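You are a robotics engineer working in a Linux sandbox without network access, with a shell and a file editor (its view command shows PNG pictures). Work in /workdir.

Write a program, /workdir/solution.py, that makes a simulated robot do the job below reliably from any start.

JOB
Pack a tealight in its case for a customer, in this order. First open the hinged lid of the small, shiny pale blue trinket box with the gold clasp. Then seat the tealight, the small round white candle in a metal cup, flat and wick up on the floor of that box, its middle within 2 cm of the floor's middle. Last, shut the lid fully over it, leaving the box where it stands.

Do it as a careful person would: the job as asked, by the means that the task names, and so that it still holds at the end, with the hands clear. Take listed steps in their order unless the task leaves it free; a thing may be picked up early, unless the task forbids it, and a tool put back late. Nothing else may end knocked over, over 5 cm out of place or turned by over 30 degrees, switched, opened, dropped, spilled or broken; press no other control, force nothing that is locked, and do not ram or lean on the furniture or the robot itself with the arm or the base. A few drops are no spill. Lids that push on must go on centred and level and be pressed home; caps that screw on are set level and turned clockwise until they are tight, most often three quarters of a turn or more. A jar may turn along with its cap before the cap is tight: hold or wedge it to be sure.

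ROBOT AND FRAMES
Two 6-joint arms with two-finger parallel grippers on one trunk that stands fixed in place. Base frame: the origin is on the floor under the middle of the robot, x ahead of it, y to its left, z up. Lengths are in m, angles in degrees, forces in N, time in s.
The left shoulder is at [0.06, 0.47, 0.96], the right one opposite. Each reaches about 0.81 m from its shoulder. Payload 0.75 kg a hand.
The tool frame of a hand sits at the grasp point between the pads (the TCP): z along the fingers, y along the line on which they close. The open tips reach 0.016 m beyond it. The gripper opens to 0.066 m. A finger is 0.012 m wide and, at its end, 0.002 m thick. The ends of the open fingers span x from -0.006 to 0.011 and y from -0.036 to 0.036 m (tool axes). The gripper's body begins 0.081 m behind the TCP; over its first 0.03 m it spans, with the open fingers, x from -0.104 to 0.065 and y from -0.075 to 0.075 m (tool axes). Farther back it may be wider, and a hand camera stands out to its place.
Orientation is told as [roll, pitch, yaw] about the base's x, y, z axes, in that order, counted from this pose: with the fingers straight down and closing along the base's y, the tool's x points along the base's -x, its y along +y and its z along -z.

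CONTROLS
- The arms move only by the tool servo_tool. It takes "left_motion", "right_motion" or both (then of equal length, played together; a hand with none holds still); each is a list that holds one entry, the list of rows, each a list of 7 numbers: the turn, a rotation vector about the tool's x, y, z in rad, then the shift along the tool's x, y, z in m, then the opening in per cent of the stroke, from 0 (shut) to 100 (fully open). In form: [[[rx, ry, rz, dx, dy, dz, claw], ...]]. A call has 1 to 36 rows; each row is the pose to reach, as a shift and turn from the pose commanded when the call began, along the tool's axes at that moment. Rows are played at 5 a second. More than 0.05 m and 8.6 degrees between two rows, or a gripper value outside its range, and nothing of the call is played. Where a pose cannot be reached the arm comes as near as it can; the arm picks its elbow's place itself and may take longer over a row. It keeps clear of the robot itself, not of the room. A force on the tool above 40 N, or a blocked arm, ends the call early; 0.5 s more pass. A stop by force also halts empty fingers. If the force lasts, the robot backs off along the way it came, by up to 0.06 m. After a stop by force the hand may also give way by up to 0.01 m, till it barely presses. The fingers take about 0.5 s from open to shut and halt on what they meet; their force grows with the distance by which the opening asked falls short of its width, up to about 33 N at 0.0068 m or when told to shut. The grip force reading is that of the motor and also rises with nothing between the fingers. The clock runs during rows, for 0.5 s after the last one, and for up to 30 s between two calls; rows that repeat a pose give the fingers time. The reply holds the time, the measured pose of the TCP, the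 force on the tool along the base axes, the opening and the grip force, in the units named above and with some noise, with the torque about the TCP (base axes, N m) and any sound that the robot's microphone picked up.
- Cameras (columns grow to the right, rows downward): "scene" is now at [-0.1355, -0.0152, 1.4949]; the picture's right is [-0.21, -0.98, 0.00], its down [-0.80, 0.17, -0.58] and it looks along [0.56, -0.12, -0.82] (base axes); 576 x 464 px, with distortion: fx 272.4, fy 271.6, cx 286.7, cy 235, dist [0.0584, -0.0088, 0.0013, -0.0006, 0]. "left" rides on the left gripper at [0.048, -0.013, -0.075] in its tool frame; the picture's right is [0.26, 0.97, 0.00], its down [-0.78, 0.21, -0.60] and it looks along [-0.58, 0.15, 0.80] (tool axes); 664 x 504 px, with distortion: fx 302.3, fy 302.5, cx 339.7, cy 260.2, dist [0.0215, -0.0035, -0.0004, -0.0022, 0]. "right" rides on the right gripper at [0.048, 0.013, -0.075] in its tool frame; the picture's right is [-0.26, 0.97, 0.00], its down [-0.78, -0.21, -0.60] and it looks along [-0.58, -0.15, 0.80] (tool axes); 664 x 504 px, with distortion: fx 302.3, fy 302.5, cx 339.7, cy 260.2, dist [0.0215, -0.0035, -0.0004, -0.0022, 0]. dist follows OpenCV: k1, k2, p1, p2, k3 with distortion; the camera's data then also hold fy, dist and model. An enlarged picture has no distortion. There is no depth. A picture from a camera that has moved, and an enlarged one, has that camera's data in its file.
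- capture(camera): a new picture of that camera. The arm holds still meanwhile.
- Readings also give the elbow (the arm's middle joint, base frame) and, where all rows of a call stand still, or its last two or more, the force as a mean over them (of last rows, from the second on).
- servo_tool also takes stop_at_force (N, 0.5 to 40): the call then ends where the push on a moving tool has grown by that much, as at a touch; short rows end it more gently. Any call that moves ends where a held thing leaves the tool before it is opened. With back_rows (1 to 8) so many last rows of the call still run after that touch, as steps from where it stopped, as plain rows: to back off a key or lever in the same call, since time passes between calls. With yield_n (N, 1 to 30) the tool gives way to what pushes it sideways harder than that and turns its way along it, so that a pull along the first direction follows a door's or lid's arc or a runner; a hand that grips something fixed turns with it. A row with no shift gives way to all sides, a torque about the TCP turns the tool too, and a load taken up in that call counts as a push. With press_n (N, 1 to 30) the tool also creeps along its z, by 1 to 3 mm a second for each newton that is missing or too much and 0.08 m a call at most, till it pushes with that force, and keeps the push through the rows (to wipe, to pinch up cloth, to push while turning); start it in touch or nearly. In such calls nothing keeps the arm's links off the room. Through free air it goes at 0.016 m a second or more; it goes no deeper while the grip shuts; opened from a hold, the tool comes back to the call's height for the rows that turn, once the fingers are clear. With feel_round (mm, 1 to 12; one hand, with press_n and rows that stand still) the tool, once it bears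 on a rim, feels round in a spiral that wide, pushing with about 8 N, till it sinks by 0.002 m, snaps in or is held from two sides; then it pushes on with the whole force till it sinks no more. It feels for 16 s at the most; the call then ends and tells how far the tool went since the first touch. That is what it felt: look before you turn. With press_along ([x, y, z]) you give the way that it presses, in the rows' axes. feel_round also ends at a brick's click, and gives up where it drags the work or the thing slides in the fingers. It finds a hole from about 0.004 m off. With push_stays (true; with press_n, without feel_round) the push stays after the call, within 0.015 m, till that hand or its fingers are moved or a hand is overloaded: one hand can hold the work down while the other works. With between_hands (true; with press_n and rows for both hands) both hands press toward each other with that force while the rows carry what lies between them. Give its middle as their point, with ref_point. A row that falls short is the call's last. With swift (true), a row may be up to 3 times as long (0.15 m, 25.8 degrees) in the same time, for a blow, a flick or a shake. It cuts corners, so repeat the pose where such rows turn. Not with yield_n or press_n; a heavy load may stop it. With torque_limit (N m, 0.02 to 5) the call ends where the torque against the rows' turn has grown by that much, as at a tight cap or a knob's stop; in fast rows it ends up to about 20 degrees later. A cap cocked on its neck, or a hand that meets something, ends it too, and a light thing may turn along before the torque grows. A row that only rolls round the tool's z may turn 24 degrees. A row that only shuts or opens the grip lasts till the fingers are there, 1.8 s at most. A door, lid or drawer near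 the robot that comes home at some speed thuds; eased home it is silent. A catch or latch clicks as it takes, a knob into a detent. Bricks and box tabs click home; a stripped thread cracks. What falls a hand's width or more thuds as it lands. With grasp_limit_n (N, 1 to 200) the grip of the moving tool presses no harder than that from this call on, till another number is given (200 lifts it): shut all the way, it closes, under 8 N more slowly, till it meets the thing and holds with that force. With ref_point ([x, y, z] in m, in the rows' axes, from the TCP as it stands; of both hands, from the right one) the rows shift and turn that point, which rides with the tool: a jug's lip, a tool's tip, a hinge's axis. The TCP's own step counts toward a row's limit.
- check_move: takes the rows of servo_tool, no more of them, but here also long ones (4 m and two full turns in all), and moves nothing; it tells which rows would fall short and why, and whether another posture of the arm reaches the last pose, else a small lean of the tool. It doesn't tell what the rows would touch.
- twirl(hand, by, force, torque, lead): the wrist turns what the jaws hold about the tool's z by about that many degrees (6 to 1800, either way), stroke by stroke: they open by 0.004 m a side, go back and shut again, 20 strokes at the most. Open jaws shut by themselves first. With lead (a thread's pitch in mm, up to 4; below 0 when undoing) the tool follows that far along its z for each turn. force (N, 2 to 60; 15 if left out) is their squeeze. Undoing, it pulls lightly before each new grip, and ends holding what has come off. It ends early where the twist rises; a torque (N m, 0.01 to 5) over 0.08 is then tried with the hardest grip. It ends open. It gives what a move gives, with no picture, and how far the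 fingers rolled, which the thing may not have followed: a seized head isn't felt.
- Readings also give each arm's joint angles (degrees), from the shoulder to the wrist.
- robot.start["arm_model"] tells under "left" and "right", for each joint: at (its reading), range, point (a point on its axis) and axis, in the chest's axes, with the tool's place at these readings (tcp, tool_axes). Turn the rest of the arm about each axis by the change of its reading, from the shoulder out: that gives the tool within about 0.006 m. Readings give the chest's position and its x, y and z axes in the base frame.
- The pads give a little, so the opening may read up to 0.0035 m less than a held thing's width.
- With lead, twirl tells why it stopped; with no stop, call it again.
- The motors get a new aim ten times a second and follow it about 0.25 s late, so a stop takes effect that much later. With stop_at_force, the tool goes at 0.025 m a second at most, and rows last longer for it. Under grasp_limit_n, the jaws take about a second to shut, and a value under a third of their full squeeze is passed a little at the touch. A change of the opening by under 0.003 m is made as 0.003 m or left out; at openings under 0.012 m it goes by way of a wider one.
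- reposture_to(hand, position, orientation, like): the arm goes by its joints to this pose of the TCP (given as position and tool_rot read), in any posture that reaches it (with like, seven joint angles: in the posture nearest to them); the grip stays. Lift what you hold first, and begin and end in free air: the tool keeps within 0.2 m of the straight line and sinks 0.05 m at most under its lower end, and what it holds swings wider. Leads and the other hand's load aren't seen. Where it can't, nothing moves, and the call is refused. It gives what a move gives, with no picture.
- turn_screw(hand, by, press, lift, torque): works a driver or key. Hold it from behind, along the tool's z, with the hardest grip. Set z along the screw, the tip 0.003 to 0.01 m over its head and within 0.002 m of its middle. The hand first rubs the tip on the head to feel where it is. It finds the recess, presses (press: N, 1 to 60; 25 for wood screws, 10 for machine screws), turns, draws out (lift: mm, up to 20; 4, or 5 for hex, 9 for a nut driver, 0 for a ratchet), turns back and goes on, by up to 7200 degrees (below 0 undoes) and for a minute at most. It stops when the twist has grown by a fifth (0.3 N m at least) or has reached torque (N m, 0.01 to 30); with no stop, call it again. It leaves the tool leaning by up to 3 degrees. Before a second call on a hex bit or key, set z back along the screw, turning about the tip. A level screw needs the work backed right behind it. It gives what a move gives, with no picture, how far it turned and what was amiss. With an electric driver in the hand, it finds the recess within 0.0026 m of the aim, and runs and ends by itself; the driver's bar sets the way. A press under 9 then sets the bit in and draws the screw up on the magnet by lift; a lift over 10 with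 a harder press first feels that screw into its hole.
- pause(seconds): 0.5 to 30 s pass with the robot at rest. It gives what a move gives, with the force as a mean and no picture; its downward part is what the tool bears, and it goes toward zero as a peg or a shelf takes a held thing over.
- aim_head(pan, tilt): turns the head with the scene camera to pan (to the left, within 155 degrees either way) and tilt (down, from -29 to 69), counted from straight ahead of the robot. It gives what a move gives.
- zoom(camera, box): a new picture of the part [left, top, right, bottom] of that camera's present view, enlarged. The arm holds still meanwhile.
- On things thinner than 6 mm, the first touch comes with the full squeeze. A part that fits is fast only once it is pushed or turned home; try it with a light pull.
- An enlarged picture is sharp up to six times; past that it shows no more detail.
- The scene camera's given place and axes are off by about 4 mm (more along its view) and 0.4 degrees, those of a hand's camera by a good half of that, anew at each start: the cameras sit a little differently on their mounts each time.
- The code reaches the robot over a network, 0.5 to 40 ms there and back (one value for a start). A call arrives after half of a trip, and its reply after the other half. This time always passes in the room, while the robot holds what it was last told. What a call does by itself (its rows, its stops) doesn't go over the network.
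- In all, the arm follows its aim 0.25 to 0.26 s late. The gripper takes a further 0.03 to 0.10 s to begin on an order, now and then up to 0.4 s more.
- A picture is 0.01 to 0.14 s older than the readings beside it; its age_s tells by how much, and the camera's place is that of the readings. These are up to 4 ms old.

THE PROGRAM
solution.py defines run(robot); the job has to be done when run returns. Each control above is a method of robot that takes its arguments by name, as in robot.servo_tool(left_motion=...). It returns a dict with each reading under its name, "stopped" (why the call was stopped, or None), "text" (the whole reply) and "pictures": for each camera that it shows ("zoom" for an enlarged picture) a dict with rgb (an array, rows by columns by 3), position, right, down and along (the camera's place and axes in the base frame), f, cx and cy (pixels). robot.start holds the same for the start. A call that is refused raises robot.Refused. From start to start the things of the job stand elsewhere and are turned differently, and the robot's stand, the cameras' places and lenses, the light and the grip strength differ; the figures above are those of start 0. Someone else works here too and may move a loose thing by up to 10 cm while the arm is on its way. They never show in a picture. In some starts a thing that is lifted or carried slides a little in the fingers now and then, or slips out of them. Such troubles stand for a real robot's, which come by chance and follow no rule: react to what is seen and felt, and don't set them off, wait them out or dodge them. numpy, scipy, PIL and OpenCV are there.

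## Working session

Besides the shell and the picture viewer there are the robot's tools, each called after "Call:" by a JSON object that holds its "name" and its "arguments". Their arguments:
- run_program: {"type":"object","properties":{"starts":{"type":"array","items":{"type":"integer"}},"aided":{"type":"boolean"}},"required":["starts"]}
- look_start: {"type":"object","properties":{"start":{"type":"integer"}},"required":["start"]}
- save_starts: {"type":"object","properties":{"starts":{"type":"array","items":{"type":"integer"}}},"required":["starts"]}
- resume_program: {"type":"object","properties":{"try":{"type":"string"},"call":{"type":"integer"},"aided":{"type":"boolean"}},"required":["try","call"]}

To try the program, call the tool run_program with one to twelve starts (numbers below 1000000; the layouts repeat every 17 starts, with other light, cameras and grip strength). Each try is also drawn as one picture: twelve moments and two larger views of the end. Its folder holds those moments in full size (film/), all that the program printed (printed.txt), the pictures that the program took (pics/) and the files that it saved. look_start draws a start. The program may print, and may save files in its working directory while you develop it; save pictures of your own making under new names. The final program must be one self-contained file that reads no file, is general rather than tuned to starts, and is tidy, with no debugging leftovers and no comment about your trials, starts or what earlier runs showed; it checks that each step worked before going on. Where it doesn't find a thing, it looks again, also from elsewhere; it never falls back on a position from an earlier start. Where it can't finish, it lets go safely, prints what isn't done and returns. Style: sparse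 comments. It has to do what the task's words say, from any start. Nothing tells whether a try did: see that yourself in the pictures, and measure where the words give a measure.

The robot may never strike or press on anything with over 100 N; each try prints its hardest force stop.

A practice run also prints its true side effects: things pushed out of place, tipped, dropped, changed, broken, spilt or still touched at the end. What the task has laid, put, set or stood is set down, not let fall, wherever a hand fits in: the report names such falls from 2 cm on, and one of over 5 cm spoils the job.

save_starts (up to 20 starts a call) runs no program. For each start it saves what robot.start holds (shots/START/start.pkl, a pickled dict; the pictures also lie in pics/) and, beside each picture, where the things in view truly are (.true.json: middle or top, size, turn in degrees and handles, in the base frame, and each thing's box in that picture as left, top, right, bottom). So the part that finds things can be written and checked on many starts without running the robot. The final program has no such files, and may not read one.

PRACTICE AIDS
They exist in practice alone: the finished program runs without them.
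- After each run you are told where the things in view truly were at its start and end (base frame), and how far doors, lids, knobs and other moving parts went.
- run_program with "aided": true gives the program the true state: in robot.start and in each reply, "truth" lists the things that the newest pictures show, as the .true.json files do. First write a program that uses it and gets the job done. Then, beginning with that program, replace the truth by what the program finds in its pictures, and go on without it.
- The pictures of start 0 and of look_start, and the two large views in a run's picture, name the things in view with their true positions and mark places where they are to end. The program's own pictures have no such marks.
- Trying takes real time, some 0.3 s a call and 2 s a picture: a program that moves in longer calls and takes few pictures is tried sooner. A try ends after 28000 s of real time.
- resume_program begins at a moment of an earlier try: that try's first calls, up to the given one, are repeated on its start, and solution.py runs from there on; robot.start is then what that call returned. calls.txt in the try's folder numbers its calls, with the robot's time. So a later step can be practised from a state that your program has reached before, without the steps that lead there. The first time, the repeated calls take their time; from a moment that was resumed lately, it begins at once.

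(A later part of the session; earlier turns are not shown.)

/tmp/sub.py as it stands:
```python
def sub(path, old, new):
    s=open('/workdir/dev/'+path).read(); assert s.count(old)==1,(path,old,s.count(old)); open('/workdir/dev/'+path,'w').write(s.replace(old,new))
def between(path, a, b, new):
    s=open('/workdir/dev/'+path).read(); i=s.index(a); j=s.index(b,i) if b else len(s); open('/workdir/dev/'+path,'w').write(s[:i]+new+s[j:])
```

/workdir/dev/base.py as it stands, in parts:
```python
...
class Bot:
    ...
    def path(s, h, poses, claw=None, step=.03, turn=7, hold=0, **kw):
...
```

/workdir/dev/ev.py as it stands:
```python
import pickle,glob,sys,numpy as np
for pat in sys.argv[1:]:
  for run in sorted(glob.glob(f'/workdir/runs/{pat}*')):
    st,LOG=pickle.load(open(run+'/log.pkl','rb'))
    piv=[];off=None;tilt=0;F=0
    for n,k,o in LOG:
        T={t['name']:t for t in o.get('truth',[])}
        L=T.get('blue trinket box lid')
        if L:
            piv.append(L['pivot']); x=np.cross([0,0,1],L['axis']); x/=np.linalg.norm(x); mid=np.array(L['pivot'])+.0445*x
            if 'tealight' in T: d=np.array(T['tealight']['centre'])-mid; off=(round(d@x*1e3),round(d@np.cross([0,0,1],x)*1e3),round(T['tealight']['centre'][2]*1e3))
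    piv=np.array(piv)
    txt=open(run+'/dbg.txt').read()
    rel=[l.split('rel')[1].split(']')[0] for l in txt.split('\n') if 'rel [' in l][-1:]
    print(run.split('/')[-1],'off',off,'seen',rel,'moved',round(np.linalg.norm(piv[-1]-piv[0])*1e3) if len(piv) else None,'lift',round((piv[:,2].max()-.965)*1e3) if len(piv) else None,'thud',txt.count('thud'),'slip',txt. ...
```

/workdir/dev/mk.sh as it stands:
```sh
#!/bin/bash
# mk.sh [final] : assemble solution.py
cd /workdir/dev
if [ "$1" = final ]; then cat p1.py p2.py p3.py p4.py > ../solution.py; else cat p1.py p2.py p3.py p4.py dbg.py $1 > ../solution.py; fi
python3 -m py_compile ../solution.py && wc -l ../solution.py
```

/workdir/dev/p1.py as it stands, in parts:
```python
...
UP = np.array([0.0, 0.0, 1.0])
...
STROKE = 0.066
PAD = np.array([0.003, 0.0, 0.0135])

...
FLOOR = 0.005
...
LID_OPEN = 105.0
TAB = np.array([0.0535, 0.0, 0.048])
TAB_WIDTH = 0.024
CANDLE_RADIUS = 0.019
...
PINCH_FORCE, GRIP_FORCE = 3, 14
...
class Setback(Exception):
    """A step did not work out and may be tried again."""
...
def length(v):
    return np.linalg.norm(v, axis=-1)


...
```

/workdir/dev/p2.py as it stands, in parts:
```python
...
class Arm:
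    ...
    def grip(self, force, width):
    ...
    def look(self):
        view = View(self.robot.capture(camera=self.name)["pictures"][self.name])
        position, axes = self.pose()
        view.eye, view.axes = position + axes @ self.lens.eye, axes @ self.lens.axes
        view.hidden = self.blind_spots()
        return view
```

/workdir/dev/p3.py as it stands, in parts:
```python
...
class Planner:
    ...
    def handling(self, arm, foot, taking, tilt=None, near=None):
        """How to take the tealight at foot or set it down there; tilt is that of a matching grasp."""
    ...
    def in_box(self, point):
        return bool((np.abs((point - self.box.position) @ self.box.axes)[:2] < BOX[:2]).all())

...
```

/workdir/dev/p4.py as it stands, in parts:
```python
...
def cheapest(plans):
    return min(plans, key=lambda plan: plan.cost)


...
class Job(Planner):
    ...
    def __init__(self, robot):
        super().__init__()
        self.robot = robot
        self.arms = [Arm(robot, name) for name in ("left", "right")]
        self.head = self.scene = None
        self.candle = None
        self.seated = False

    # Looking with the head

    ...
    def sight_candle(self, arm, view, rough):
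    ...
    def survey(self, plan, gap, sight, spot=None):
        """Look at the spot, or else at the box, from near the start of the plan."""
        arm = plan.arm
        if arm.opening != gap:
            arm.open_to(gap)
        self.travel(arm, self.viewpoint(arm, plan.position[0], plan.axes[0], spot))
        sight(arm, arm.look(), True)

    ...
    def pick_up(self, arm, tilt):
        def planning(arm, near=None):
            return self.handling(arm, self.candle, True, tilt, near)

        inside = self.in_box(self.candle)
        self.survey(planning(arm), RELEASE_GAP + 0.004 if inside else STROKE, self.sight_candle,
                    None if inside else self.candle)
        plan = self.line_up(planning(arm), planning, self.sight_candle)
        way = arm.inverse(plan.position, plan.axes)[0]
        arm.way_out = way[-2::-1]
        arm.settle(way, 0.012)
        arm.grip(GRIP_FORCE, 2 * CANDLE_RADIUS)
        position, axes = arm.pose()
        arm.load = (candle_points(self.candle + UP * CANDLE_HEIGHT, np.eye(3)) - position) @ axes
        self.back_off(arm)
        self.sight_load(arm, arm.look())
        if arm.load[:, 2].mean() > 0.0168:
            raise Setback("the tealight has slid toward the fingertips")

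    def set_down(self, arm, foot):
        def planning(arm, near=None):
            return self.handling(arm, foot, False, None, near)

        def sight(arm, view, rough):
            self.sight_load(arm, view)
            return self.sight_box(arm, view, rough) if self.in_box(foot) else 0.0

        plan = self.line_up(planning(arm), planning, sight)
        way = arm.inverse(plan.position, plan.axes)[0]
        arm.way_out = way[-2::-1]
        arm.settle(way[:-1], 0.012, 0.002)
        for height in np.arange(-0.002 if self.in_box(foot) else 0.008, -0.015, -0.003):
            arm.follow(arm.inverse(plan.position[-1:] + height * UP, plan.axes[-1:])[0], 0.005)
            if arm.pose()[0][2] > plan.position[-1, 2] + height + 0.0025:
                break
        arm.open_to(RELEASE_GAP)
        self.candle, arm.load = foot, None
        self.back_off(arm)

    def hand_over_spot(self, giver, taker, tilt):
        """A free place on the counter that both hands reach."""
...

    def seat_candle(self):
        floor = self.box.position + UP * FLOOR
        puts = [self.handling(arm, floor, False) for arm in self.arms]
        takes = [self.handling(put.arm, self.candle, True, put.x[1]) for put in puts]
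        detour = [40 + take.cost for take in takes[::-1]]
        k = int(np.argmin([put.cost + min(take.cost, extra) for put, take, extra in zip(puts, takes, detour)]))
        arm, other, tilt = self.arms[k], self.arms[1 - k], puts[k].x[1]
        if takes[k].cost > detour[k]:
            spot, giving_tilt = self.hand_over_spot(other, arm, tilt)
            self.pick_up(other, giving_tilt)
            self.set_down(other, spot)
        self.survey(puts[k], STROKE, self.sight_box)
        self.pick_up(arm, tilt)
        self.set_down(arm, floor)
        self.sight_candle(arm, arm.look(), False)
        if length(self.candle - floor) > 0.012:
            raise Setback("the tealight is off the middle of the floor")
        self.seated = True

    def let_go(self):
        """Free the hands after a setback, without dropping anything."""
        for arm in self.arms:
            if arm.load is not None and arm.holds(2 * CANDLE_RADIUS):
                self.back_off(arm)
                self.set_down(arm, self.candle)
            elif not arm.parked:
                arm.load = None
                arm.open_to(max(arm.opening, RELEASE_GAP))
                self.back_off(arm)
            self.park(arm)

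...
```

```bash
cd /workdir/dev; cp -r /workdir/dev /tmp/dev_backup_1351 2>/dev/null; python3 - <<'E'
import sys; sys.path.insert(0,'/tmp')
from sub import *
sub('p1.py','PAD = np.array([0.003, 0.0, 0.0135])','PAD = np.array([0.003, 0.0, 0.0125])')
sub('p1.py','TAB = np.array([0.0535, 0.0, 0.048])','TAB = np.array([0.053, 0.0, 0.048])')
sub('p4.py','''        self.seated = False

''','''        self.laid = self.seated = False

''')
sub('p4.py','''        arm.grip(GRIP_FORCE, 2 * CANDLE_RADIUS)
''','''        self.laid = False
        arm.grip(GRIP_FORCE, 2 * CANDLE_RADIUS)
''')
sub('p4.py','''        self.candle, arm.load = foot, None
''','''        self.candle, arm.load, self.laid = foot, None, self.in_box(foot)
''')
between('p4.py','    def seat_candle(self):','    def let_go(self):','''    def move_candle(self, puts, floor):
        """Carry the tealight to the floor of the box, by way of the other hand where that is easier."""
        takes = [self.handling(put.arm, self.candle, True, put.x[1]) for put in puts]
        detour = [40 + take.cost for take in takes[::-1]]
        k = int(np.argmin([put.cost + min(take.cost, extra) for put, take, extra in zip(puts, takes, detour)]))
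        arm, other, tilt = self.arms[k], self.arms[1 - k], puts[k].x[1]
        if takes[k].cost > detour[k]:
            spot, giving_tilt = self.hand_over_spot(other, arm, tilt)
            self.pick_up(other, giving_tilt)
            self.set_down(other, spot)
        self.survey(puts[k], STROKE, self.sight_box)
        self.pick_up(arm, tilt)
        self.set_down(arm, floor)
        self.sight_candle(arm, arm.look(), False)

    def seat_candle(self):
        floor = self.box.position + UP * FLOOR
        puts = [self.handling(arm, floor, False) for arm in self.arms]
        if self.laid and self.in_box(self.candle):
            self.survey(cheapest(puts), STROKE, self.sight_candle)
        else:
            self.move_candle(puts, floor)
        self.seated = length(self.candle - floor) < 0.012
        if not self.seated:
            self.laid = False
            raise Setback("the tealight is off the middle of the floor")

''')
E
bash mk.sh
```

```text
1241 ../solution.py
```

Call:
{"name": "run_program", "arguments": {"starts": [75,76,38,14,4,74,36,39], "aided": true}}

```text
start 75: the program ran to its end; ended at 248 s after 116 calls; force stops 0; side effects: none; picture: runs/022_start75/film.png
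truly, at the start (base frame, m): blue trinket box lid middle [0.454, -0.083, 0.971], turned to -0.0 degrees (shut 0.0, open 105.0); tealight middle [0.365, 0.212, 0.928], turned -147.0 degrees; blue trinket box middle [0.454, -0.083, 0.942], turned 176.0 degrees; purple gift box lid middle [0.605, 0.17, 1.036], turned to 0.1 degrees (shut 0.0, open 115.0); gift box middle [0.611, 0.17, 0.977], turned -90.0 degrees
truly, at the end (base frame, m): blue trinket box lid middle [0.457, -0.092, 0.971], turned to -0.0 degrees (shut 0.0, open 105.0); tealight middle [0.457, -0.091, 0.933], turned 3.0 degrees; trinket blue top [0.457, -0.092, 0.925], turned 175.0 degrees; orange-handled panda mug middle [0.623, 0.345, 0.96], turned -90.0 degrees; sponge middle [0.62, -0.3, 0.936]; artificial tulip middle [0.636, 0.766, 0.935], turned -90.0 degrees; purple gift box lid middle [0.605, 0.17, 1.036], turned to 0.1 degrees (shut 0.0, open 115.0)
truly, parts that move: blue trinket box lid turns from 0 (shut) to 105 (open) degrees: -0 at the start, -0 to 105 on the way, -0 at the end; purple gift box lid turns from 0 (shut) to 115 (open) degrees: 0.1 at the start, 0.1 to 0.1 on the way, 0.1 at the end; spray bottle trigger turns from 0 (shut) to 20 (open) degrees: -0 at the start, -0 to -0 on the way, -0 at the end
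Setback: stopped in row 16 (left hand): the held thing left the tool; the commanded pose is now the measured one.
The tealight is packed and the lid is shut.

start 76: the program ran to its end; ended at 173 s after 78 calls; force stops 0; side effects: none; picture: runs/022_start76/film.png
truly, at the start (base frame, m): blue trinket box lid middle [0.355, 0.08, 0.971], turned to -0.0 degrees (shut 0.0, open 105.0); tealight middle [0.376, 0.221, 0.928], turned 21.0 degrees; blue trinket box middle [0.355, 0.08, 0.942], turned 137.0 degrees; purple gift box lid middle [0.649, 0.272, 1.036], turned to 0.1 degrees (shut 0.0, open 115.0); water jug middle [0.7, -0.51, 1.005], turned 110.0 degrees; gift box middle [0.655, 0.272, 0.977], turned -90.0 degrees; sponge middle [0.62, -0.25, 0.936]
truly, at the end (base frame, m): blue trinket box lid middle [0.354, 0.08, 0.971], turned to -0.0 degrees (shut 0.0, open 105.0); purple gift box lid middle [0.649, 0.272, 1.036], turned to 0.1 degrees (shut 0.0, open 115.0); orange-handled panda mug middle [0.667, 0.447, 0.96], turned -90.0 degrees; water jug middle [0.7, -0.51, 1.005], turned 110.0 degrees
truly, parts that move: blue trinket box lid turns from 0 (shut) to 105 (open) degrees: -0 at the start, -0 to 100.8 on the way, -0 at the end; purple gift box lid turns from 0 (shut) to 115 (open) degrees: 0.1 at the start, 0.1 to 0.1 on the way, 0.1 at the end
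Setback: the tealight is not where it was.
The tealight is packed and the lid is shut.

start 38: the program ran to its end; ended at 139 s after 70 calls; force stops 0; side effects: none; picture: runs/022_start38/film.png
truly, at the start (base frame, m): blue trinket box lid middle [0.429, 0.05, 0.971], turned to -0.0 degrees (shut 0.0, open 105.0); tealight middle [0.347, 0.192, 0.928], turned -44.0 degrees; purple gift box lid middle [0.561, 0.17, 1.036], turned to 0.1 degrees (shut 0.0, open 115.0); blue trinket box middle [0.429, 0.05, 0.942], turned 172.0 degrees; gift box middle [0.567, 0.17, 0.977], turned -90.0 degrees; sponge middle [0.57, -0.3, 0.936]; orange-handled panda mug middle [0.579, 0.345, 0.96], turned -90.0 degrees; water jug middle [0.65, -0.56, 1.005], turned 110.0 degrees; spray bottle trigger middle [0.693, -0.33, 1.145], turned to -0.0 degrees (shut 0.0, open 20.0)
truly, at the end (base frame, m): blue trinket box lid middle [0.428, 0.05, 0.971], turned to -0.0 degrees (shut 0.0, open 105.0); orange-handled panda mug middle [0.579, 0.345, 0.96], turned -90.0 degrees; sponge middle [0.57, -0.3, 0.936]; water jug middle [0.65, -0.56, 1.005], turned 110.0 degrees; artificial tulip middle [0.586, 0.766, 0.935], turned -90.0 degrees; spray bottle trigger middle [0.693, -0.33, 1.145], turned to -0.0 degrees (shut 0.0, open 20.0); purple gift box lid middle [0.562, 0.17, 1.036], turned to 0.1 degrees (shut 0.0, open 115.0)
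truly, parts that move: blue trinket box lid turns from 0 (shut) to 105 (open) degrees: -0 at the start, -0 to 99.3 on the way, -0 at the end; purple gift box lid turns from 0 (shut) to 115 (open) degrees: 0.1 at the start, 0.1 to 0.1 on the way, 0.1 at the end; spray bottle trigger turns from 0 (shut) to 20 (open) degrees: -0 at the start, -0 to -0 on the way, -0 at the end
The tealight is packed and the lid is shut.

start 14: the program ran to its end; ended at 176 s after 85 calls; force stops 0; side effects: none; picture: runs/022_start14/film.png
truly, at the start (base frame, m): blue trinket box lid middle [0.428, -0.012, 0.971], turned to -0.0 degrees (shut 0.0, open 105.0); tealight middle [0.471, 0.17, 0.928], turned 116.0 degrees; blue trinket box middle [0.428, -0.012, 0.942], turned -101.0 degrees; purple gift box lid middle [0.639, 0.12, 1.036], turned to 0.1 degrees (shut 0.0, open 115.0); gift box middle [0.645, 0.12, 0.977], turned -90.0 degrees
truly, at the end (base frame, m): blue trinket box lid middle [0.424, -0.008, 0.971], turned to -0.0 degrees (shut 0.0, open 105.0)
truly, parts that move: blue trinket box lid turns from 0 (shut) to 105 (open) degrees: -0 at the start, -0 to 105 on the way, -0 at the end; purple gift box lid turns from 0 (shut) to 115 (open) degrees: 0.1 at the start, 0.1 to 0.1 on the way, 0.1 at the end
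Setback: the tealight is not where it was.
Setback: stopped in row 29 (left hand): the held thing left the tool; the commanded pose is now the measured one.
Setback: the left hand did not get where it was sent.
The tealight is packed and the lid is shut.

start 4: the program ran to its end; ended at 132 s after 64 calls; force stops 0; side effects: none; picture: runs/022_start4/film.png
truly, at the start (base frame, m): blue trinket box lid middle [0.429, 0.05, 0.971], turned to -0.0 degrees (shut 0.0, open 105.0); tealight middle [0.347, 0.192, 0.928], turned -44.0 degrees; purple gift box lid middle [0.561, 0.17, 1.036], turned to 0.1 degrees (shut 0.0, open 115.0); blue trinket box middle [0.429, 0.05, 0.942], turned 172.0 degrees; gift box middle [0.567, 0.17, 0.977], turned -90.0 degrees; sponge middle [0.57, -0.3, 0.936]; orange-handled panda mug middle [0.579, 0.345, 0.96], turned -90.0 degrees; water jug middle [0.65, -0.56, 1.005], turned 110.0 degrees; spray bottle trigger middle [0.693, -0.33, 1.145], turned to -0.0 degrees (shut 0.0, open 20.0)
truly, at the end (base frame, m): blue trinket box lid middle [0.426, 0.054, 0.971], turned to -0.0 degrees (shut 0.0, open 105.0); orange-handled panda mug middle [0.579, 0.345, 0.96], turned -90.0 degrees; sponge middle [0.57, -0.3, 0.936]; water jug middle [0.65, -0.56, 1.005], turned 110.0 degrees; artificial tulip middle [0.586, 0.766, 0.935], turned -90.0 degrees; purple gift box lid middle [0.561, 0.17, 1.036], turned to 0.1 degrees (shut 0.0, open 115.0); spray bottle trigger middle [0.693, -0.33, 1.145], turned to -0.0 degrees (shut 0.0, open 20.0); gift box middle [0.567, 0.17, 0.977], turned -90.0 degrees
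truly, parts that move: blue trinket box lid turns from 0 (shut) to 105 (open) degrees: -0 at the start, -0 to 105 on the way, -0 at the end; purple gift box lid turns from 0 (shut) to 115 (open) degrees: 0.1 at the start, 0.1 to 0.1 on the way, 0.1 at the end; spray bottle trigger turns from 0 (shut) to 20 (open) degrees: -0 at the start, -0 to -0 on the way, -0 at the end
The tealight is packed and the lid is shut.

start 74: the program ran to its end; ended at 329 s after 157 calls; force stops 3, the hardest at 40 N; side effects: none; picture: runs/022_start74/film.png
truly, at the start (base frame, m): blue trinket box lid middle [0.388, -0.066, 0.971], turned to -0.0 degrees (shut 0.0, open 105.0); tealight middle [0.402, 0.273, 0.928], turned 149.0 degrees; blue trinket box middle [0.388, -0.066, 0.942], turned 158.0 degrees; purple gift box lid middle [0.642, 0.22, 1.036], turned to 0.1 degrees (shut 0.0, open 115.0); gift box middle [0.648, 0.22, 0.977], turned -90.0 degrees
truly, at the end (base frame, m): blue trinket box lid middle [0.392, -0.065, 0.971], turned to -0.0 degrees (shut 0.0, open 105.0); orange-handled panda mug middle [0.66, 0.395, 0.96], turned -90.0 degrees; purple gift box lid middle [0.642, 0.22, 1.036], turned to 0.1 degrees (shut 0.0, open 115.0)
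truly, parts that move: blue trinket box lid turns from 0 (shut) to 105 (open) degrees: -0 at the start, -0 to 105 on the way, -0 at the end; purple gift box lid turns from 0 (shut) to 115 (open) degrees: 0.1 at the start, 0.1 to 0.1 on the way, 0.1 at the end
Setback: stopped in row 2 (left hand): the force on the tool passed its limit at 40 N (the readings are from after the stop); the commanded pose is now the measured one.
Setback: stopped in row 6 (left hand): the force on the tool passed its limit at 40 N (the readings are from after the stop); the commanded pose is now the measured one.
Setback: the left hand did not get where it was sent.
Setback: stopped in row 4 (left hand): the force on the tool passed its limit at 40 N (the readings are from after the stop); the commanded pose is now the measured one.
Setback: the tealight is off the middle of the floor.
Setback: stopped in row 7 (right hand): the held thing left the tool; the commanded pose is now the measured one.
Setback: stopped in row 24 (left hand): the held thing left the tool; the commanded pose is now the measured one.
The tealight is packed and the lid is shut.

start 36: the program ran to its end; ended at 202 s after 95 calls; force stops 0; side effects: none; picture: runs/022_start36/film.png
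truly, at the start (base frame, m): blue trinket box lid middle [0.409, -0.07, 0.971], turned to -0.0 degrees (shut 0.0, open 105.0); tealight middle [0.408, 0.28, 0.928], turned -149.0 degrees; blue trinket box middle [0.409, -0.07, 0.942], turned 144.0 degrees; purple gift box lid middle [0.658, 0.17, 1.036], turned to 0.1 degrees (shut 0.0, open 115.0); gift box middle [0.664, 0.17, 0.977], turned -90.0 degrees
truly, at the end (base frame, m): blue trinket box lid middle [0.401, -0.074, 0.971], turned to -0.0 degrees (shut 0.0, open 105.0); tealight middle [0.402, -0.075, 0.933], turned -8.0 degrees; orange-handled panda mug middle [0.676, 0.345, 0.96], turned -90.0 degrees
truly, parts that move: blue trinket box lid turns from 0 (shut) to 105 (open) degrees: -0 at the start, -0 to 105 on the way, -0 at the end; purple gift box lid turns from 0 (shut) to 115 (open) degrees: 0.1 at the start, 0.1 to 0.1 on the way, 0.1 at the end
The tealight is packed and the lid is shut.

start 39: the program ran to its end; ended at 143 s after 69 calls; force stops 0; side effects: none; picture: runs/022_start39/film.png
truly, at the start (base frame, m): blue trinket box lid middle [0.424, 0.008, 0.971], turned to -0.0 degrees (shut 0.0, open 105.0); tealight middle [0.413, 0.219, 0.928], turned 55.0 degrees; blue trinket box middle [0.424, 0.008, 0.942], turned 142.0 degrees; purple gift box lid middle [0.582, 0.12, 1.036], turned to 0.1 degrees (shut 0.0, open 115.0); gift box middle [0.588, 0.12, 0.977], turned -90.0 degrees; orange-handled panda mug middle [0.6, 0.295, 0.96], turned -90.0 degrees
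truly, at the end (base frame, m): blue trinket box lid middle [0.418, 0.0, 0.971], turned to -0.0 degrees (shut 0.0, open 105.0); tealight middle [0.417, -0.003, 0.933], turned -45.0 degrees; trinket blue top [0.418, 0.0, 0.925], turned 139.0 degrees; orange-handled panda mug middle [0.6, 0.295, 0.96], turned -90.0 degrees; sponge middle [0.62, -0.35, 0.936]; artificial tulip middle [0.636, 0.716, 0.935], turned -90.0 degrees
truly, parts that move: blue trinket box lid turns from 0 (shut) to 105 (open) degrees: -0 at the start, -0 to 105 on the way, -0 at the end; purple gift box lid turns from 0 (shut) to 115 (open) degrees: 0.1 at the start, 0.1 to 0.1 on the way, 0.1 at the end; spray bottle trigger turns from 0 (shut) to 20 (open) degrees: -0 at the start, -0 to -0 on the way, -0 at the end
The tealight is packed and the lid is shut.
```

```bash
cd /workdir; python3 dev/ev.py 022; grep -v "follow 0.005" runs/022_start74/dbg.txt | cut -c1-230 | sed -n 20,140p
```

```text
022_start14 off (-3, -1, 933) seen [' [-0.1 -1.   5. '] moved 5 lift 0 thud 1 slip 1 sb 3
022_start36 off (0, -1, 933) seen [' [-0.3 -0.1  5. '] moved 9 lift 0 thud 1 slip 0 sb 0
022_start38 off (0, 1, 933) seen [' [0.2 0.5 5. '] moved 1 lift 0 thud 1 slip 0 sb 0
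022_start39 off (-3, -1, 933) seen [' [-1.6 -1.   5. '] moved 11 lift 0 thud 1 slip 0 sb 0
022_start4 off (-1, -1, 933) seen [' [-0.6  0.3  5. '] moved 4 lift 0 thud 0 slip 0 sb 0
022_start74 off (1, 3, 933) seen [' [0.8 2.  5. '] moved 4 lift 0 thud 1 slip 5 sb 7
022_start75 off (2, 0, 933) seen [' [1.4 0.4 5. '] moved 10 lift 0 thud 1 slip 1 sb 1
022_start76 off (-1, 0, 933) seen [' [-2.5 -0.8  5. '] moved 3 lift 0 thud 0 slip 0 sb 1
[ 68.1 c32] survey left 0
[ 74.1 c34] sight_candle 0  0.75/60 wick 0.72 1.2 [407.  272.4 920. ] rel [321.3 121.8   0. ] l shift [ 3.2  0.  -0.1] dq [ 0.6  0.1 -0.2 -1.1  0.2 -1. ]
[ 74.1 c34] PLAN left 0 [-110.2   23.2   -9.1   -0.1    0.     0. ] stretch 0.444
[ 76.4 c35]   follow 0.012 miss [ 0.6 -0.1  0.5] z 942.1 dq [ 0.   0.1 -0.3  0.   0.3 -0.3] gap 0.066 F [3.2, -0.3, 7.0]
[ 79.3 c36] grip left 0.0367 13.0
[ 80.8 c38] sight_load  0.92/37 wick 0.62 (array([ 2.9,  0.3, 11.5]), array([-21.1,  -0.3, -53.3])) gap 0.0367
[ 86.6 c40] sight_load  0.83/37 wick 0.58 (array([ 3.5,  0.4, 10.9]), array([-20.3,   0.9, -53.6])) gap 0.0367
[ 86.6 c40] sight_box 0  0.96/53 lid 102.9 2.2 l shift [ 4.4 -0.8 -0.5] dq [ 0.5  0.1 -0.1 -1.4  0.  -0.9]
[ 86.6 c40] PLAN left 27 [-108.3   23.4    5.2    6.9    2.6   -3.5] stretch 0.597
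[ 88.6 c41]   follow 0.012 miss [-0.2 -0.8  3.1] z 967.5 dq [-0.  -0.2 -0.1 -0.2 -0.1  0.1] gap 0.0367 F [-1.9, 2.5, 3.2]
[ 89.5 c42]   follow 0.012 miss [-0.6  1.1 -6.1] z 958.3 dq [-0.   0.5 -0.   0.1  0.4 -0.1] gap 0.0367 F [6.3, -8.4, 6.9]
[ 90.6 c43]   follow 0.012 miss [-0.9  1.  -5.5] z 958.9 dq [-0.   0.5 -0.1  0.   0.5  0.2] gap 0.0367 F [-7.3, 9.9, -8.5]
[ 91.7 c44] !! servo_tool stopped in row 2 (left hand): the force on the tool passed its limit at 40 N (the readings are from after the stop); the commanded pose is now the measured one []
[ 91.7 c44] SETBACK stopped in row 2 (left hand): the force on the tool passed its limit at 40 N (the readings are from after the stop); the commanded pose is now the measured one
[ 91.7 c44]   follow 0.012 miss [ 0.5 -0.  -6.7] z 957.7 dq [-0.   0.4  0.4  0.1 -0.4  0. ] gap 0.0367 F [10.1, -14.2, 4.7]
[ 93.9 c45] !! servo_tool stopped in row 6 (left hand): the force on the tool passed its limit at 40 N (the readings are from after the stop); the commanded pose is now the measured one []
[ 93.9 c45] SETBACK stopped in row 6 (left hand): the force on the tool passed its limit at 40 N (the readings are from after the stop); the commanded pose is now the measured one
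[100.7 c47] SETBACK the left hand did not get where it was sent
[106.5 c49] sight_load  0.93/37 wick 0.66 (array([ 3. ,  0.4, 11.5]), array([-21. ,  -0.2, -53.3])) gap 0.0367
[106.5 c49] PLAN left 0 [-102.1   21.1    0.3   -0.4    0.1   -0.2] stretch 0.434
[108.4 c50]   follow 0.012 miss [-0.3 -4.4  6.6] z 961.6 dq [-0.1 -0.7 -0.1 -1.2 -0.1  0.8] gap 0.0367 F [2.4, -1.0, 6.7]
[109.3 c51]   follow 0.012 miss [0.4 1.3 2.7] z 957.8 dq [ 0.5 -0.6  0.4 -0.7 -0.3  0.6] gap 0.0367 F [3.0, -1.6, 6.4]
[110.2 c52]   follow 0.012 miss [-1.3  0.2  0.8] z 955.8 dq [ 0.1 -0.3  0.3 -0.3 -0.   0.2] gap 0.0367 F [-14.2, 5.4, -4.3]
[112.9 c54] open 0.046 0.0458
[120.1 c58] box_near  0.79/208 lid 102.3 (array([393.9, -71. , 920. ]), 67.0)
[120.1 c60] candle_in True  0.96/60 wick 0.79 [408.1 271.8 920. ]
[124.4 c61] open 0.066 0.0658
[136.8 c67] sight_box 1  0.90/136 lid 102.0 2.5 l shift [ 2.8  1.5 -0.8] dq [ 0.7  0.   0.1 -1.5 -0.5 -0.9]
[136.8 c67] survey left 20
[144.4 c70] sight_candle 1  0.90/60 wick 0.64 2.3 [407.6 274.1 920. ] rel [323.1 121.9   0. ] l shift [ 2.9  1.5 -0.9] dq [ 0.7 -0.   0.2 -1.4 -0.5 -0.9]
[144.4 c70] survey left 0
[151.4 c73] sight_candle 0  0.89/60 wick 0.67 3.2 [407.3 272.7 920. ] rel [321.7 121.7   0. ] l shift [ 2.7  1.5 -0.2] dq [ 0.7  0.1 -0.  -1.5 -0.4 -0.9]
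[151.4 c73] PLAN left 0 [-112.4   22.9   -0.1   -0.2    0.     0. ] stretch 0.449
[153.7 c74]   follow 0.012 miss [-0.2 -1.6  0.3] z 941.9 dq [-0.3  0.1 -0.3  0.1  0.2 -0.5] gap 0.0658 F [3.4, -0.2, 6.6]
[154.8 c75]   follow 0.012 miss [-0.3 -0.8 -0.3] z 941.2 dq [ 0.   0.   0.1 -0.4 -0.1  0.1] gap 0.0658 F [15.2, -5.1, -2.6]
[157.3 c76] grip left 0.037 12.7
[158.6 c78] sight_load  0.95/36 wick 0.61 (array([ 4.9,  0.3, 11.7]), array([-21. ,  -1.1, -53.3])) gap 0.037
[164.4 c80] sight_load  0.95/36 wick 0.63 (array([ 5.3,  0.2, 11.1]), array([-20.9,  -0.2, -53.4])) gap 0.037
[164.4 c80] sight_box 0  0.91/58 lid 102.4 2.4 l shift [ 3.1  1.7 -0.8] dq [ 0.8  0.3 -0.2 -1.6 -0.3 -0.6]
[164.4 c80] PLAN left 29 [-103.2   28.2    1.7    8.5    1.2   -8.2] stretch 0.597
[166.3 c81]   follow 0.012 miss [-1.8  1.7 -3.3] z 962.9 dq [-0.1 -0.   0.5  0.1  0.4 -0.1] gap 0.037 F [-19.2, 27.9, -7.2]
[167.2 c82]   follow 0.012 miss [-0.2 -1.1 -0.2] z 966.0 dq [-0.1  0.1 -0.  -0.1 -0.2  0. ] gap 0.037 F [-20.1, 25.8, -5.5]
[171.1 c85] open 0.046 0.0458
[172.3 c86] !! servo_tool stopped in row 4 (left hand): the force on the tool passed its limit at 40 N (the readings are from after the stop); the commanded pose is now the measured one []
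[172.3 c86] SETBACK stopped in row 4 (left hand): the force on the tool passed its limit at 40 N (the readings are from after the stop); the commanded pose is now the measured one
[173.4 c87] open 0.046 0.0458
[179.5 c90] box_near  0.79/208 lid 102.5 (array([393.9, -71. , 920. ]), 67.1)
[179.5 c92] candle_in True  0.98/60 wick 0.88 [399.  -82.9 925. ]
[187.4 c94] sight_box 1  0.71/152 lid 105.0 4.9 r shift [ 0.5 -2.5  0.1] dq [-0.7 -0.4 -0.3  1.5 -0.4 -1.8]
[187.4 c94] sight_candle 1  0.98/60 wick 0.43 8.4 [391.4 -85.7 925. ] rel [-14.5  -3.4   5. ] r shift [ 0.5 -2.5  0.1] dq [-0.7 -0.4 -0.3  1.5 -0.4 -1.8]
[187.4 c94] survey right 8
[187.4 c94] SETBACK the tealight is off the middle of the floor
[188.8 c95] open 0.066 0.066
[195.0 c98] box_near  0.79/208 lid 102.5 (array([393.8, -71. , 920. ]), 67.0)
[195.0 c100] candle_in True  0.98/60 wick 0.91 [399.  -82.9 925. ]
[204.0 c102] sight_box 1  0.68/159 lid 105.1 0.3 r shift [ 0.4 -2.9  0. ] dq [-0.7 -0.4 -0.3  1.5 -0.5 -1.8]
[204.0 c102] survey right 9
[206.2 c103] open 0.05 0.0499
[211.9 c105] sight_box 1  0.71/174 lid 105.4 1.5 r shift [-0.8 -2.5 -0.4] dq [-0.6 -0.4 -0.3  1.4 -0.6 -1.7]
[211.9 c105] sight_candle 1  0.98/60 wick 0.39 7.9 [391.7 -84.4 925. ] rel [-13.2  -3.2   5. ] r shift [-0.8 -2.5 -0.4] dq [-0.6 -0.4 -0.3  1.4 -0.6 -1.7]
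[211.9 c105] survey right 10
[218.6 c107] sight_box 0  0.69/112 lid 104.9 5.3 r shift [ 0.7 -2.4 -2.5] dq [-0.6  0.  -0.5  1.3 -0.8 -1.6]
[218.6 c107] sight_candle 0  0.95/60 wick 0.34 6.9 [391.5 -83.3 925. ] rel [-12.2  -2.6   5. ] r shift [ 0.7 -2.4 -2.5] dq [-0.6  0.  -0.5  1.3 -0.8 -1.6]
[218.6 c107] PLAN right 11 [ 65.3 -15.3  -2.9   6.5   0.    0. ] stretch 0.593
[220.9 c108]   follow 0.012 miss [-0.7 -0.6  0.4] z 945.8 dq [ 0.  -0.1  0.1 -0.   0.2  0.3] gap 0.0499 F [-20.9, -27.3, -6.7]
[223.0 c109] grip right 0.0372 11.6
[225.3 c110] !! servo_tool stopped in row 7 (right hand): the held thing left the tool; the commanded pose is now the measured one []
[225.3 c110] SETBACK stopped in row 7 (right hand): the held thing left the tool; the commanded pose is now the measured one
[227.0 c111] open 0.046 0.0463
[233.5 c114] box_near  0.79/208 lid 104.6 (array([393.9, -71. , 920. ]), 67.0)
[233.5 c116] candle_in True  0.98/60 wick 0.95 [394.9 -71.3 925. ]
[237.5 c117] open 0.066 0.066
[243.8 c119] sight_box 1  0.70/167 lid 107.1 3.6 r shift [-0.7 -4.6 -0.9] dq [-0.6  0.  -0.8  1.3 -0.7 -1.6]
[243.8 c119] survey right 7
[246.3 c120] open 0.05 0.0509
[253.9 c123] sight_box 1  0.68/137 lid 107.5 1.3 r shift [-1.3 -5.4 -0.4] dq [-0.6 -0.  -0.8  1.3 -0.6 -1.7]
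[253.9 c123] sight_candle 1  0.98/60 wick 0.52 5.9 [389.  -71.9 925. ] rel [-2.7  4.1  5. ] r shift [-1.3 -5.4 -0.4] dq [-0.6 -0.  -0.8  1.3 -0.6 -1.7]
[253.9 c123] survey right 6
[260.4 c125] sight_box 0  0.74/108 lid 105.7 4.6 r shift [ 0.1 -4.  -2.4] dq [-0.6  0.2 -0.9  1.3 -0.7 -1.8]
[260.4 c125] sight_candle 0  0.94/60 wick 0.50 5.7 [388.2 -73.3 925. ] rel [-4.3  4.3  5. ] r shift [ 0.1 -4.  -2.4] dq [-0.6  0.2 -0.9  1.3 -0.7 -1.8]
[260.4 c125] PLAN right 7 [ 67.9 -10.5   1.7   6.5   0.    0. ] stretch 0.589
[262.7 c126]   follow 0.012 miss [ 0.7 -0.  -0.8] z 944.3 dq [-0.1  0.2 -0.3  0.1  0.1 -0.1] gap 0.0509 F [-14.5, -17.6, -3.7]
[264.6 c127] grip right 0.0367 12.2
[266.6 c129] sight_load  0.92/36 wick 0.46 (array([1.5, 0.1, 7.4]), array([ 10.5,  -0.9, -56.3])) gap 0.0367
[272.7 c131] sight_load  0.92/37 wick 0.43 (array([1.6, 0.1, 7.4]), array([  9.8,  -1.4, -56.4])) gap 0.0367
[272.7 c131] sight_box 0  0.72/93 lid 105.5 1.4 r shift [ 0.8 -3.4 -2.9] dq [-0.6  0.3 -0.9  1.3 -0.8 -1.7]
[272.7 c131] PLAN right 6 [66.8 -9.9 -0.3  6.4 -0.9  0.7] stretch 0.586
[274.6 c132]   follow 0.012 miss [-0.1  0.1 -1.8] z 958.1 dq [ 0.   0.4 -0.4 -0.1  0.4  0. ] gap 0.0367 F [-20.6, -25.9, -6.5]
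[277.7 c134] open 0.046 0.0458
[279.4 c136] sight_box 0  0.71/106 lid 105.6 0.4 r shift [ 0.7 -3.3 -3. ] dq [-0.6  0.3 -0.9  1.2 -0.7 -1.7]
[279.4 c136] sight_candle 0  0.96/60 wick 0.44 2.5 [392.4 -69.4 925. ] rel [0.8 2.  5. ] r shift [ 0.7 -3.3 -3. ] dq [-0.6  0.3 -0.9  1.2 -0.7 -1.7]
[285.9 c139] box_near  0.79/208 lid 104.6 (array([393.9, -71. , 920. ]), 67.0)
[298.4 c142] sight_box 1  0.91/45 lid 104.5 6.6 l shift [-1.  -0.6 -1. ] dq [ 0.7  0.2 -0.3 -1.4  0.1 -0.9]
[298.4 c142] survey left 3
[304.3 c144] sight_box 0  0.74/32 lid 104.5 1.7 l shift [-0.  -2.1 -1. ] dq [ 0.7  0.1 -0.2 -1.4  0.1 -0.8]
[304.3 c144] PLAN left 3 [ 44.   63.   82.1  -0.1   3.3 180. ] stretch 0.577
[306.0 c145]   follow 0.012 miss [0.6 0.4 0.3] z 1068.4 dq [ 0.1 -0.  -0.1  0.2  0.1  0.1] gap 0.0458 F [5.2, -3.6, 5.8]
[306.9 c146]   follow 0.012 miss [-1.2 -1.  -2.3] z 1061.1 dq [-0.2 -0.   0.6 -0.7 -0.3  0.3] gap 0.0456 F [11.8, -11.2, 6.1]
[307.8 c147]   follow 0.012 miss [-0.4 -0.2 -2.5] z 1060.9 dq [-0.1 -0.   0.5 -0.4 -0.2  0.1] gap 0.0458 F [-8.7, 7.7, 0.4]
[308.7 c148]   follow 0.012 miss [-0.7 -0.1 -2.7] z 1060.6 dq [-0.1 -0.   0.4 -0.1 -0.1  0.2] gap 0.0461 F [-13.4, 13.9, -3.0]
[309.6 c149]   follow 0.012 miss [-0.5 -0.2 -1.3] z 1062.1 dq [-0.1 -0.   0.1  0.1 -0.1  0.3] gap 0.0458 F [-15.8, 17.2, -2.7]
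[312.6 c150] grip left 0.024 3.0
[318.2 c151] !! servo_tool stopped in row 24 (left hand): the held thing left the tool; the commanded pose is now the measured one ['heard: thud']
[318.2 c151] SETBACK stopped in row 24 (left hand): the held thing left the tool; the commanded pose is now the measured one
[318.2 c151]   follow 0.012 miss [-1.3 -3.5 28.5] z 1005.1 dq [ 1.4 -0.7 -0.7 -7.4  1.4  0.8] gap 0.0 F [-10.0, 8.1, -4.5]
[319.8 c152] open 0.046 0.0461
[328.5 c157] box_near  0.88/207 lid -0.1 (array([396.9, -68.7, 920. ]), 68.1)
[328.5 c157] end
```

```bash
cd /workdir; cat > /tmp/fs.py <<'E'
import pickle,glob,numpy as np
R=[]
for run in sorted(glob.glob('/workdir/runs/01[6-9]*')+glob.glob('/workdir/runs/02[02]*')):
    try: st,LOG=pickle.load(open(run+'/log.pkl','rb'))
    except Exception as e: continue
    for n,k,o in LOG:
        if n!='servo_tool': continue
        h='left' if 'left_motion' in k else 'right'
        q=o[h+'_joint angles']; b=np.radians(q[3]-11.23)
        s=np.sqrt(.3059**2+.3**2+2*.3059*.3*np.cos(b))
        R.append((s,np.linalg.norm(o[h+'_force']),int(run.split('start')[1]),'force' in (o['stopped'] or '')))
R=np.array(R)
for a,b in zip([0,.5,.53,.55,.56,.57,.575,.58,.585,.59,.595,.6],[.5,.53,.55,.56,.57,.575,.58,.585,.59,.595,.6,.61]):
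    m=(R[:,0]>=a)&(R[:,0]<b)
    if m.sum(): print(a,b,m.sum(),np.percentile(R[m,1],[50,90,99,100]).round(0),R[m,3].sum(), sorted(set(R[m&(R[:,1]>32),2].astype(int))))
E
python3 /tmp/fs.py; grep -h PLAN runs/019*/dbg.txt runs/020*/dbg.txt runs/022*/dbg.txt | awk '{print $NF}' | sort | awk '{printf "%s ", $1}' | tr ' ' '\n' | awk '$1>0.575' | uniq -c | tr '\n' ' '
```

```text
0 0.5 949 [10. 17. 20. 27.] 0.0 []
0.5 0.53 359 [11. 21. 23. 26.] 0.0 []
0.53 0.55 208 [13. 24. 28. 29.] 0.0 []
0.55 0.56 296 [14. 28. 31. 32.] 0.0 []
0.56 0.57 473 [17. 29. 32. 34.] 0.0 [np.int64(64), np.int64(74), np.int64(75)]
0.57 0.575 254 [22. 30. 33. 34.] 0.0 [np.int64(7), np.int64(55), np.int64(64), np.int64(75)]
0.575 0.58 114 [15. 29. 32. 34.] 0.0 [np.int64(36), np.int64(58)]
0.58 0.585 77 [16. 32. 35. 35.] 0.0 [np.int64(36), np.int64(39), np.int64(41), np.int64(75)]
0.585 0.59 116 [20. 35. 36. 37.] 0.0 [np.int64(36), np.int64(39), np.int64(46), np.int64(56), np.int64(69), np.int64(70), np.int64(73), np.int64(74), np.int64(75), np.int64(80)]
0.59 0.595 97 [21. 35. 37. 37.] 4.0 [np.int64(1), np.int64(39), np.int64(53), np.int64(56), np.int64(58), np.int64(69), np.int64(70), np.int64(74), np.int64(75)]
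0.595 0.6 44 [16. 33. 36. 37.] 0.0 [np.int64(1), np.int64(34), np.int64(69), np.int64(74)]
      2 0.576       3 0.577       3 0.578       1 0.579       2 0.58       1 0.581       1 0.583       5 0.584       1 0.585       5 0.586       2 0.587       3 0.589       4 0.59       1 0.591       2 0.592       2 0.593       1 0.595       5 0.596       6 0.597 
```

```bash
cd /workdir; grep -v "follow 0.005" runs/022_start14/dbg.txt | cut -c1-220 | sed -n 1,200p | grep -v "box_near\|candle_in" | tail -42; echo; sed -n 1,22p runs/022_start75/dbg.txt | cut -c1-220
```

```text
[ 32.6 c20] grip left 0.0238 2.2
[ 39.9 c21]   follow 0.012 miss [-0.5 -1.2  2. ] z 1069.2 dq [-0.1 -0.  -0.2 -0.  -0.1 -0.3] gap 0.024 F [-5.9, 6.7, 1.3]
[ 41.3 c22] open 0.042 0.042
[ 52.5 c29] open 0.066 0.066
[ 62.6 c33] sight_box 1  0.81/153 lid 105.1 1.2 l shift [-1.5  2.6 -1.1] dq [ 0.2 -0.  -0.1 -1.1 -0.9 -1.2]
[ 62.6 c33] survey left 9
[ 69.1 c35] SETBACK the tealight is not where it was
[ 69.1 c35] sight_candle 1  0.00/60 wick 0.03 None [473.9 167.1 920. ] rel [  -3.9 -186.4    0. ] l shift [-1.5  2.6 -1.1] dq [ 0.2 -0.  -0.1 -1.1 -0.9 -1.2]
[ 69.1 c35] survey left 0
[ 70.3 c36] open 0.066 0.066
[ 91.3 c47] sight_box 1  0.82/152 lid 104.3 0.8 l shift [-2.5  2.9 -1.8] dq [ 0.3 -0.  -0.1 -0.9 -1.2 -1.3]
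[ 91.3 c47] survey left 11
[ 98.2 c49] sight_candle 1  0.94/60 wick 0.49 4.6 [539.6 200.8 920. ] rel [ -61.7 -232.4    0. ] l shift [-2.5  2.9 -1.8] dq [ 0.3 -0.  -0.  -0.9 -1.2 -1.3]
[ 98.2 c49] survey left 0
[105.0 c51] sight_candle 0  0.94/60 wick 0.56 0.8 [539.  201.4 920. ] rel [ -61.  -232.9    0. ] l shift [-2.5  2.9 -1.8] dq [ 0.3 -0.  -0.  -0.9 -1.2 -1.3]
[105.0 c51] PLAN left 0 [-53.7  22.9  -0.1  16.6   0.    0. ] stretch 0.526
[107.3 c52]   follow 0.012 miss [ 0.2 -0.2  1.1] z 942.6 dq [-0.1 -0.  -0.2  0.2  0.1 -0.3] gap 0.066 F [2.4, -1.4, 5.7]
[109.8 c53] grip left 0.037 12.9
[111.4 c55] sight_load  0.96/37 wick 0.48 (array([ 2.6, -0. , 13. ]), array([-22.2,  -0.1, -52.8])) gap 0.0368
[118.8 c58] sight_load  0.91/37 wick 0.50 (array([ 2.6,  0.1, 13.1]), array([-21.6,   0.4, -53.1])) gap 0.0368
[118.8 c58] sight_box 0  0.91/63 lid 104.8 2.2 l shift [-1.5  2.  -1.9] dq [ 0.3 -0.  -0.  -0.6 -1.3 -1.3]
[118.8 c58] PLAN left 9 [-13.   20.8  -3.2   5.2  -1.1   0.9] stretch 0.578
[120.8 c59]   follow 0.012 miss [-0.2  0.2  1.1] z 967.0 dq [ 0.1 -0.4  0.6 -0.2 -0.4 -0.3] gap 0.0368 F [3.3, -6.0, 5.5]
[123.8 c61] open 0.046 0.0456
[125.8 c63] sight_box 0  0.89/97 lid 105.1 1.3 l shift [-2.7  2.  -1.8] dq [ 0.3 -0.1 -0.  -0.6 -1.4 -1.3]
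[125.8 c63] sight_candle 0  0.98/60 wick 0.52 1.9 [433.4 -13.9 925. ] rel [-0.1 -1.   5. ] l shift [-2.7  2.  -1.8] dq [ 0.3 -0.1 -0.  -0.6 -1.4 -1.3]
[144.7 c70] sight_box 1  0.85/127 lid 103.7 2.1 l shift [-3.4  3.9 -2.5] dq [ 0.2 -0.  -0.1 -0.6 -1.3 -1.5]
[144.7 c70] survey left 1
[150.9 c72] sight_box 0  0.76/34 lid 103.7 2.0 l shift [-1.8  3.6 -2.1] dq [ 0.1 -0.  -0.2 -0.6 -1.3 -1.6]
[150.9 c72] PLAN left 1 [ 38.   52.1  65.9  -0.2  -0.8 180. ] stretch 0.571
[152.6 c73]   follow 0.012 miss [-1.1  0.4  2.6] z 1074.4 dq [-0.1 -0.3  0.2  0.3  0.1 -0.6] gap 0.0458 F [13.7, -25.2, 3.5]
[153.6 c74]   follow 0.012 miss [ 0.9 -2.  -2. ] z 1065.0 dq [-0.   0.7 -0.8 -0.2  0.2  0.2] gap 0.0458 F [-4.6, 10.9, -0.6]
[154.8 c75]   follow 0.012 miss [-0.  -0.9 -1.4] z 1065.5 dq [-0.   0.2 -0.   0.  -0.1  0. ] gap 0.0458 F [13.0, -24.4, 2.2]
[155.8 c76]   follow 0.012 miss [-0.3 -0.4 -1. ] z 1065.9 dq [-0.  -0.   0.3  0.1 -0.2  0. ] gap 0.0458 F [11.3, -21.5, 1.0]
[158.7 c77] grip left 0.0238 4.2
[165.2 c78] !! servo_tool stopped in row 29 (left hand): the held thing left the tool; the commanded pose is now the measured one ['heard: thud']
[165.2 c78] SETBACK stopped in row 29 (left hand): the held thing left the tool; the commanded pose is now the measured one
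[165.2 c78]   follow 0.012 miss [-0.7  1.3 23.7] z 1000.9 dq [-0.9 -2.2  0.6  3.4  0.3 -1.4] gap 0.01 F [1.1, -2.9, 0.5]
[166.6 c79] open 0.046 0.0458
[168.8 c81] SETBACK the left hand did not get where it was sent
[170.0 c82] open 0.046 0.0458
[176.0 c85] end

[  4.9 c6] box_near  0.59/200 lid -0.9 (array([444.8, -83.9, 920. ]), -93.7)
[  4.9 c7] box_near  0.55/198 lid 0.2 (array([444.4, -83.7, 920. ]), 85.7)
[  4.9 c9] candle_in True  0.94/60 wick 0.79 [358.9 206.3 920. ]
[ 10.1 c10] open 0.046 0.0461
[ 19.9 c13] sight_box 1  0.87/158 lid 0.0 12.2 l shift [-6.6  5.1 -0.5] dq [-0.5 -0.6  0.3 -0.6 -0.7  0.2]
[ 19.9 c13] survey left 7
[ 25.9 c15] sight_box 0  0.83/74 lid 0.0 0.7 l shift [-6.9  5.8 -0.7] dq [-0.4 -0.5  0.4 -0.7 -0.9  0.3]
[ 25.9 c15] PLAN left 7 [ 39.1  62.   85.3  -0.    4.7 180. ] stretch 0.587
[ 27.6 c16]   follow 0.012 miss [ 1.4  0.5 -2.4] z 977.2 dq [-0.   0.4 -0.4  0.6  0.2 -0.3] gap 0.0461 F [-21.0, 20.0, -3.4]
[ 28.5 c17]   follow 0.012 miss [-0.7  0.9 -1. ] z 978.6 dq [ 0.   0.1 -0.3  0.2  0.6 -0. ] gap 0.0461 F [-23.0, 21.8, -6.0]
[ 29.6 c18]   follow 0.012 miss [ 0.3 -0.2 -1.6] z 977.9 dq [ 0.   0.   0.2 -0.1 -0.3 -0.1] gap 0.0461 F [21.5, -18.2, 3.9]
[ 30.6 c19]   follow 0.012 miss [-0.6 -0.4  0.5] z 980.1 dq [-0.1  0.1 -0.5  0.2  0.4 -0.2] gap 0.0461 F [-8.6, 9.1, -8.4]
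[ 33.5 c20] grip left 0.0239 2.2
[ 38.3 c21] !! servo_tool stopped in row 16 (left hand): the held thing left the tool; the commanded pose is now the measured one ['heard: thud']
[ 38.3 c21] SETBACK stopped in row 16 (left hand): the held thing left the tool; the commanded pose is now the measured one
[ 38.3 c21]   follow 0.012 miss [  9.   85.5 -22.5] z 1040.5 dq [  5.8  -9.5   6.2  33.1  15.1 -24.7] gap 0.0 F [-4.0, 2.8, -2.7]
[ 40.1 c22] open 0.046 0.0456
[ 50.3 c29] box_near  0.58/198 lid 0.1 (array([446.1, -86.7, 920. ]), 85.1)
[ 50.3 c31] candle_in True  0.95/60 wick 0.77 [358.9 206.4 920. ]
[ 54.2 c32] open 0.046 0.0461
[ 61.0 c34] sight_box 1  0.83/112 lid 0.0 15.2 r shift [-4.4 -7.9 -0.3] dq [-1.2 -0.8  0.3  5.2  0.4 -1.5]
[ 61.0 c34] survey right 7
```

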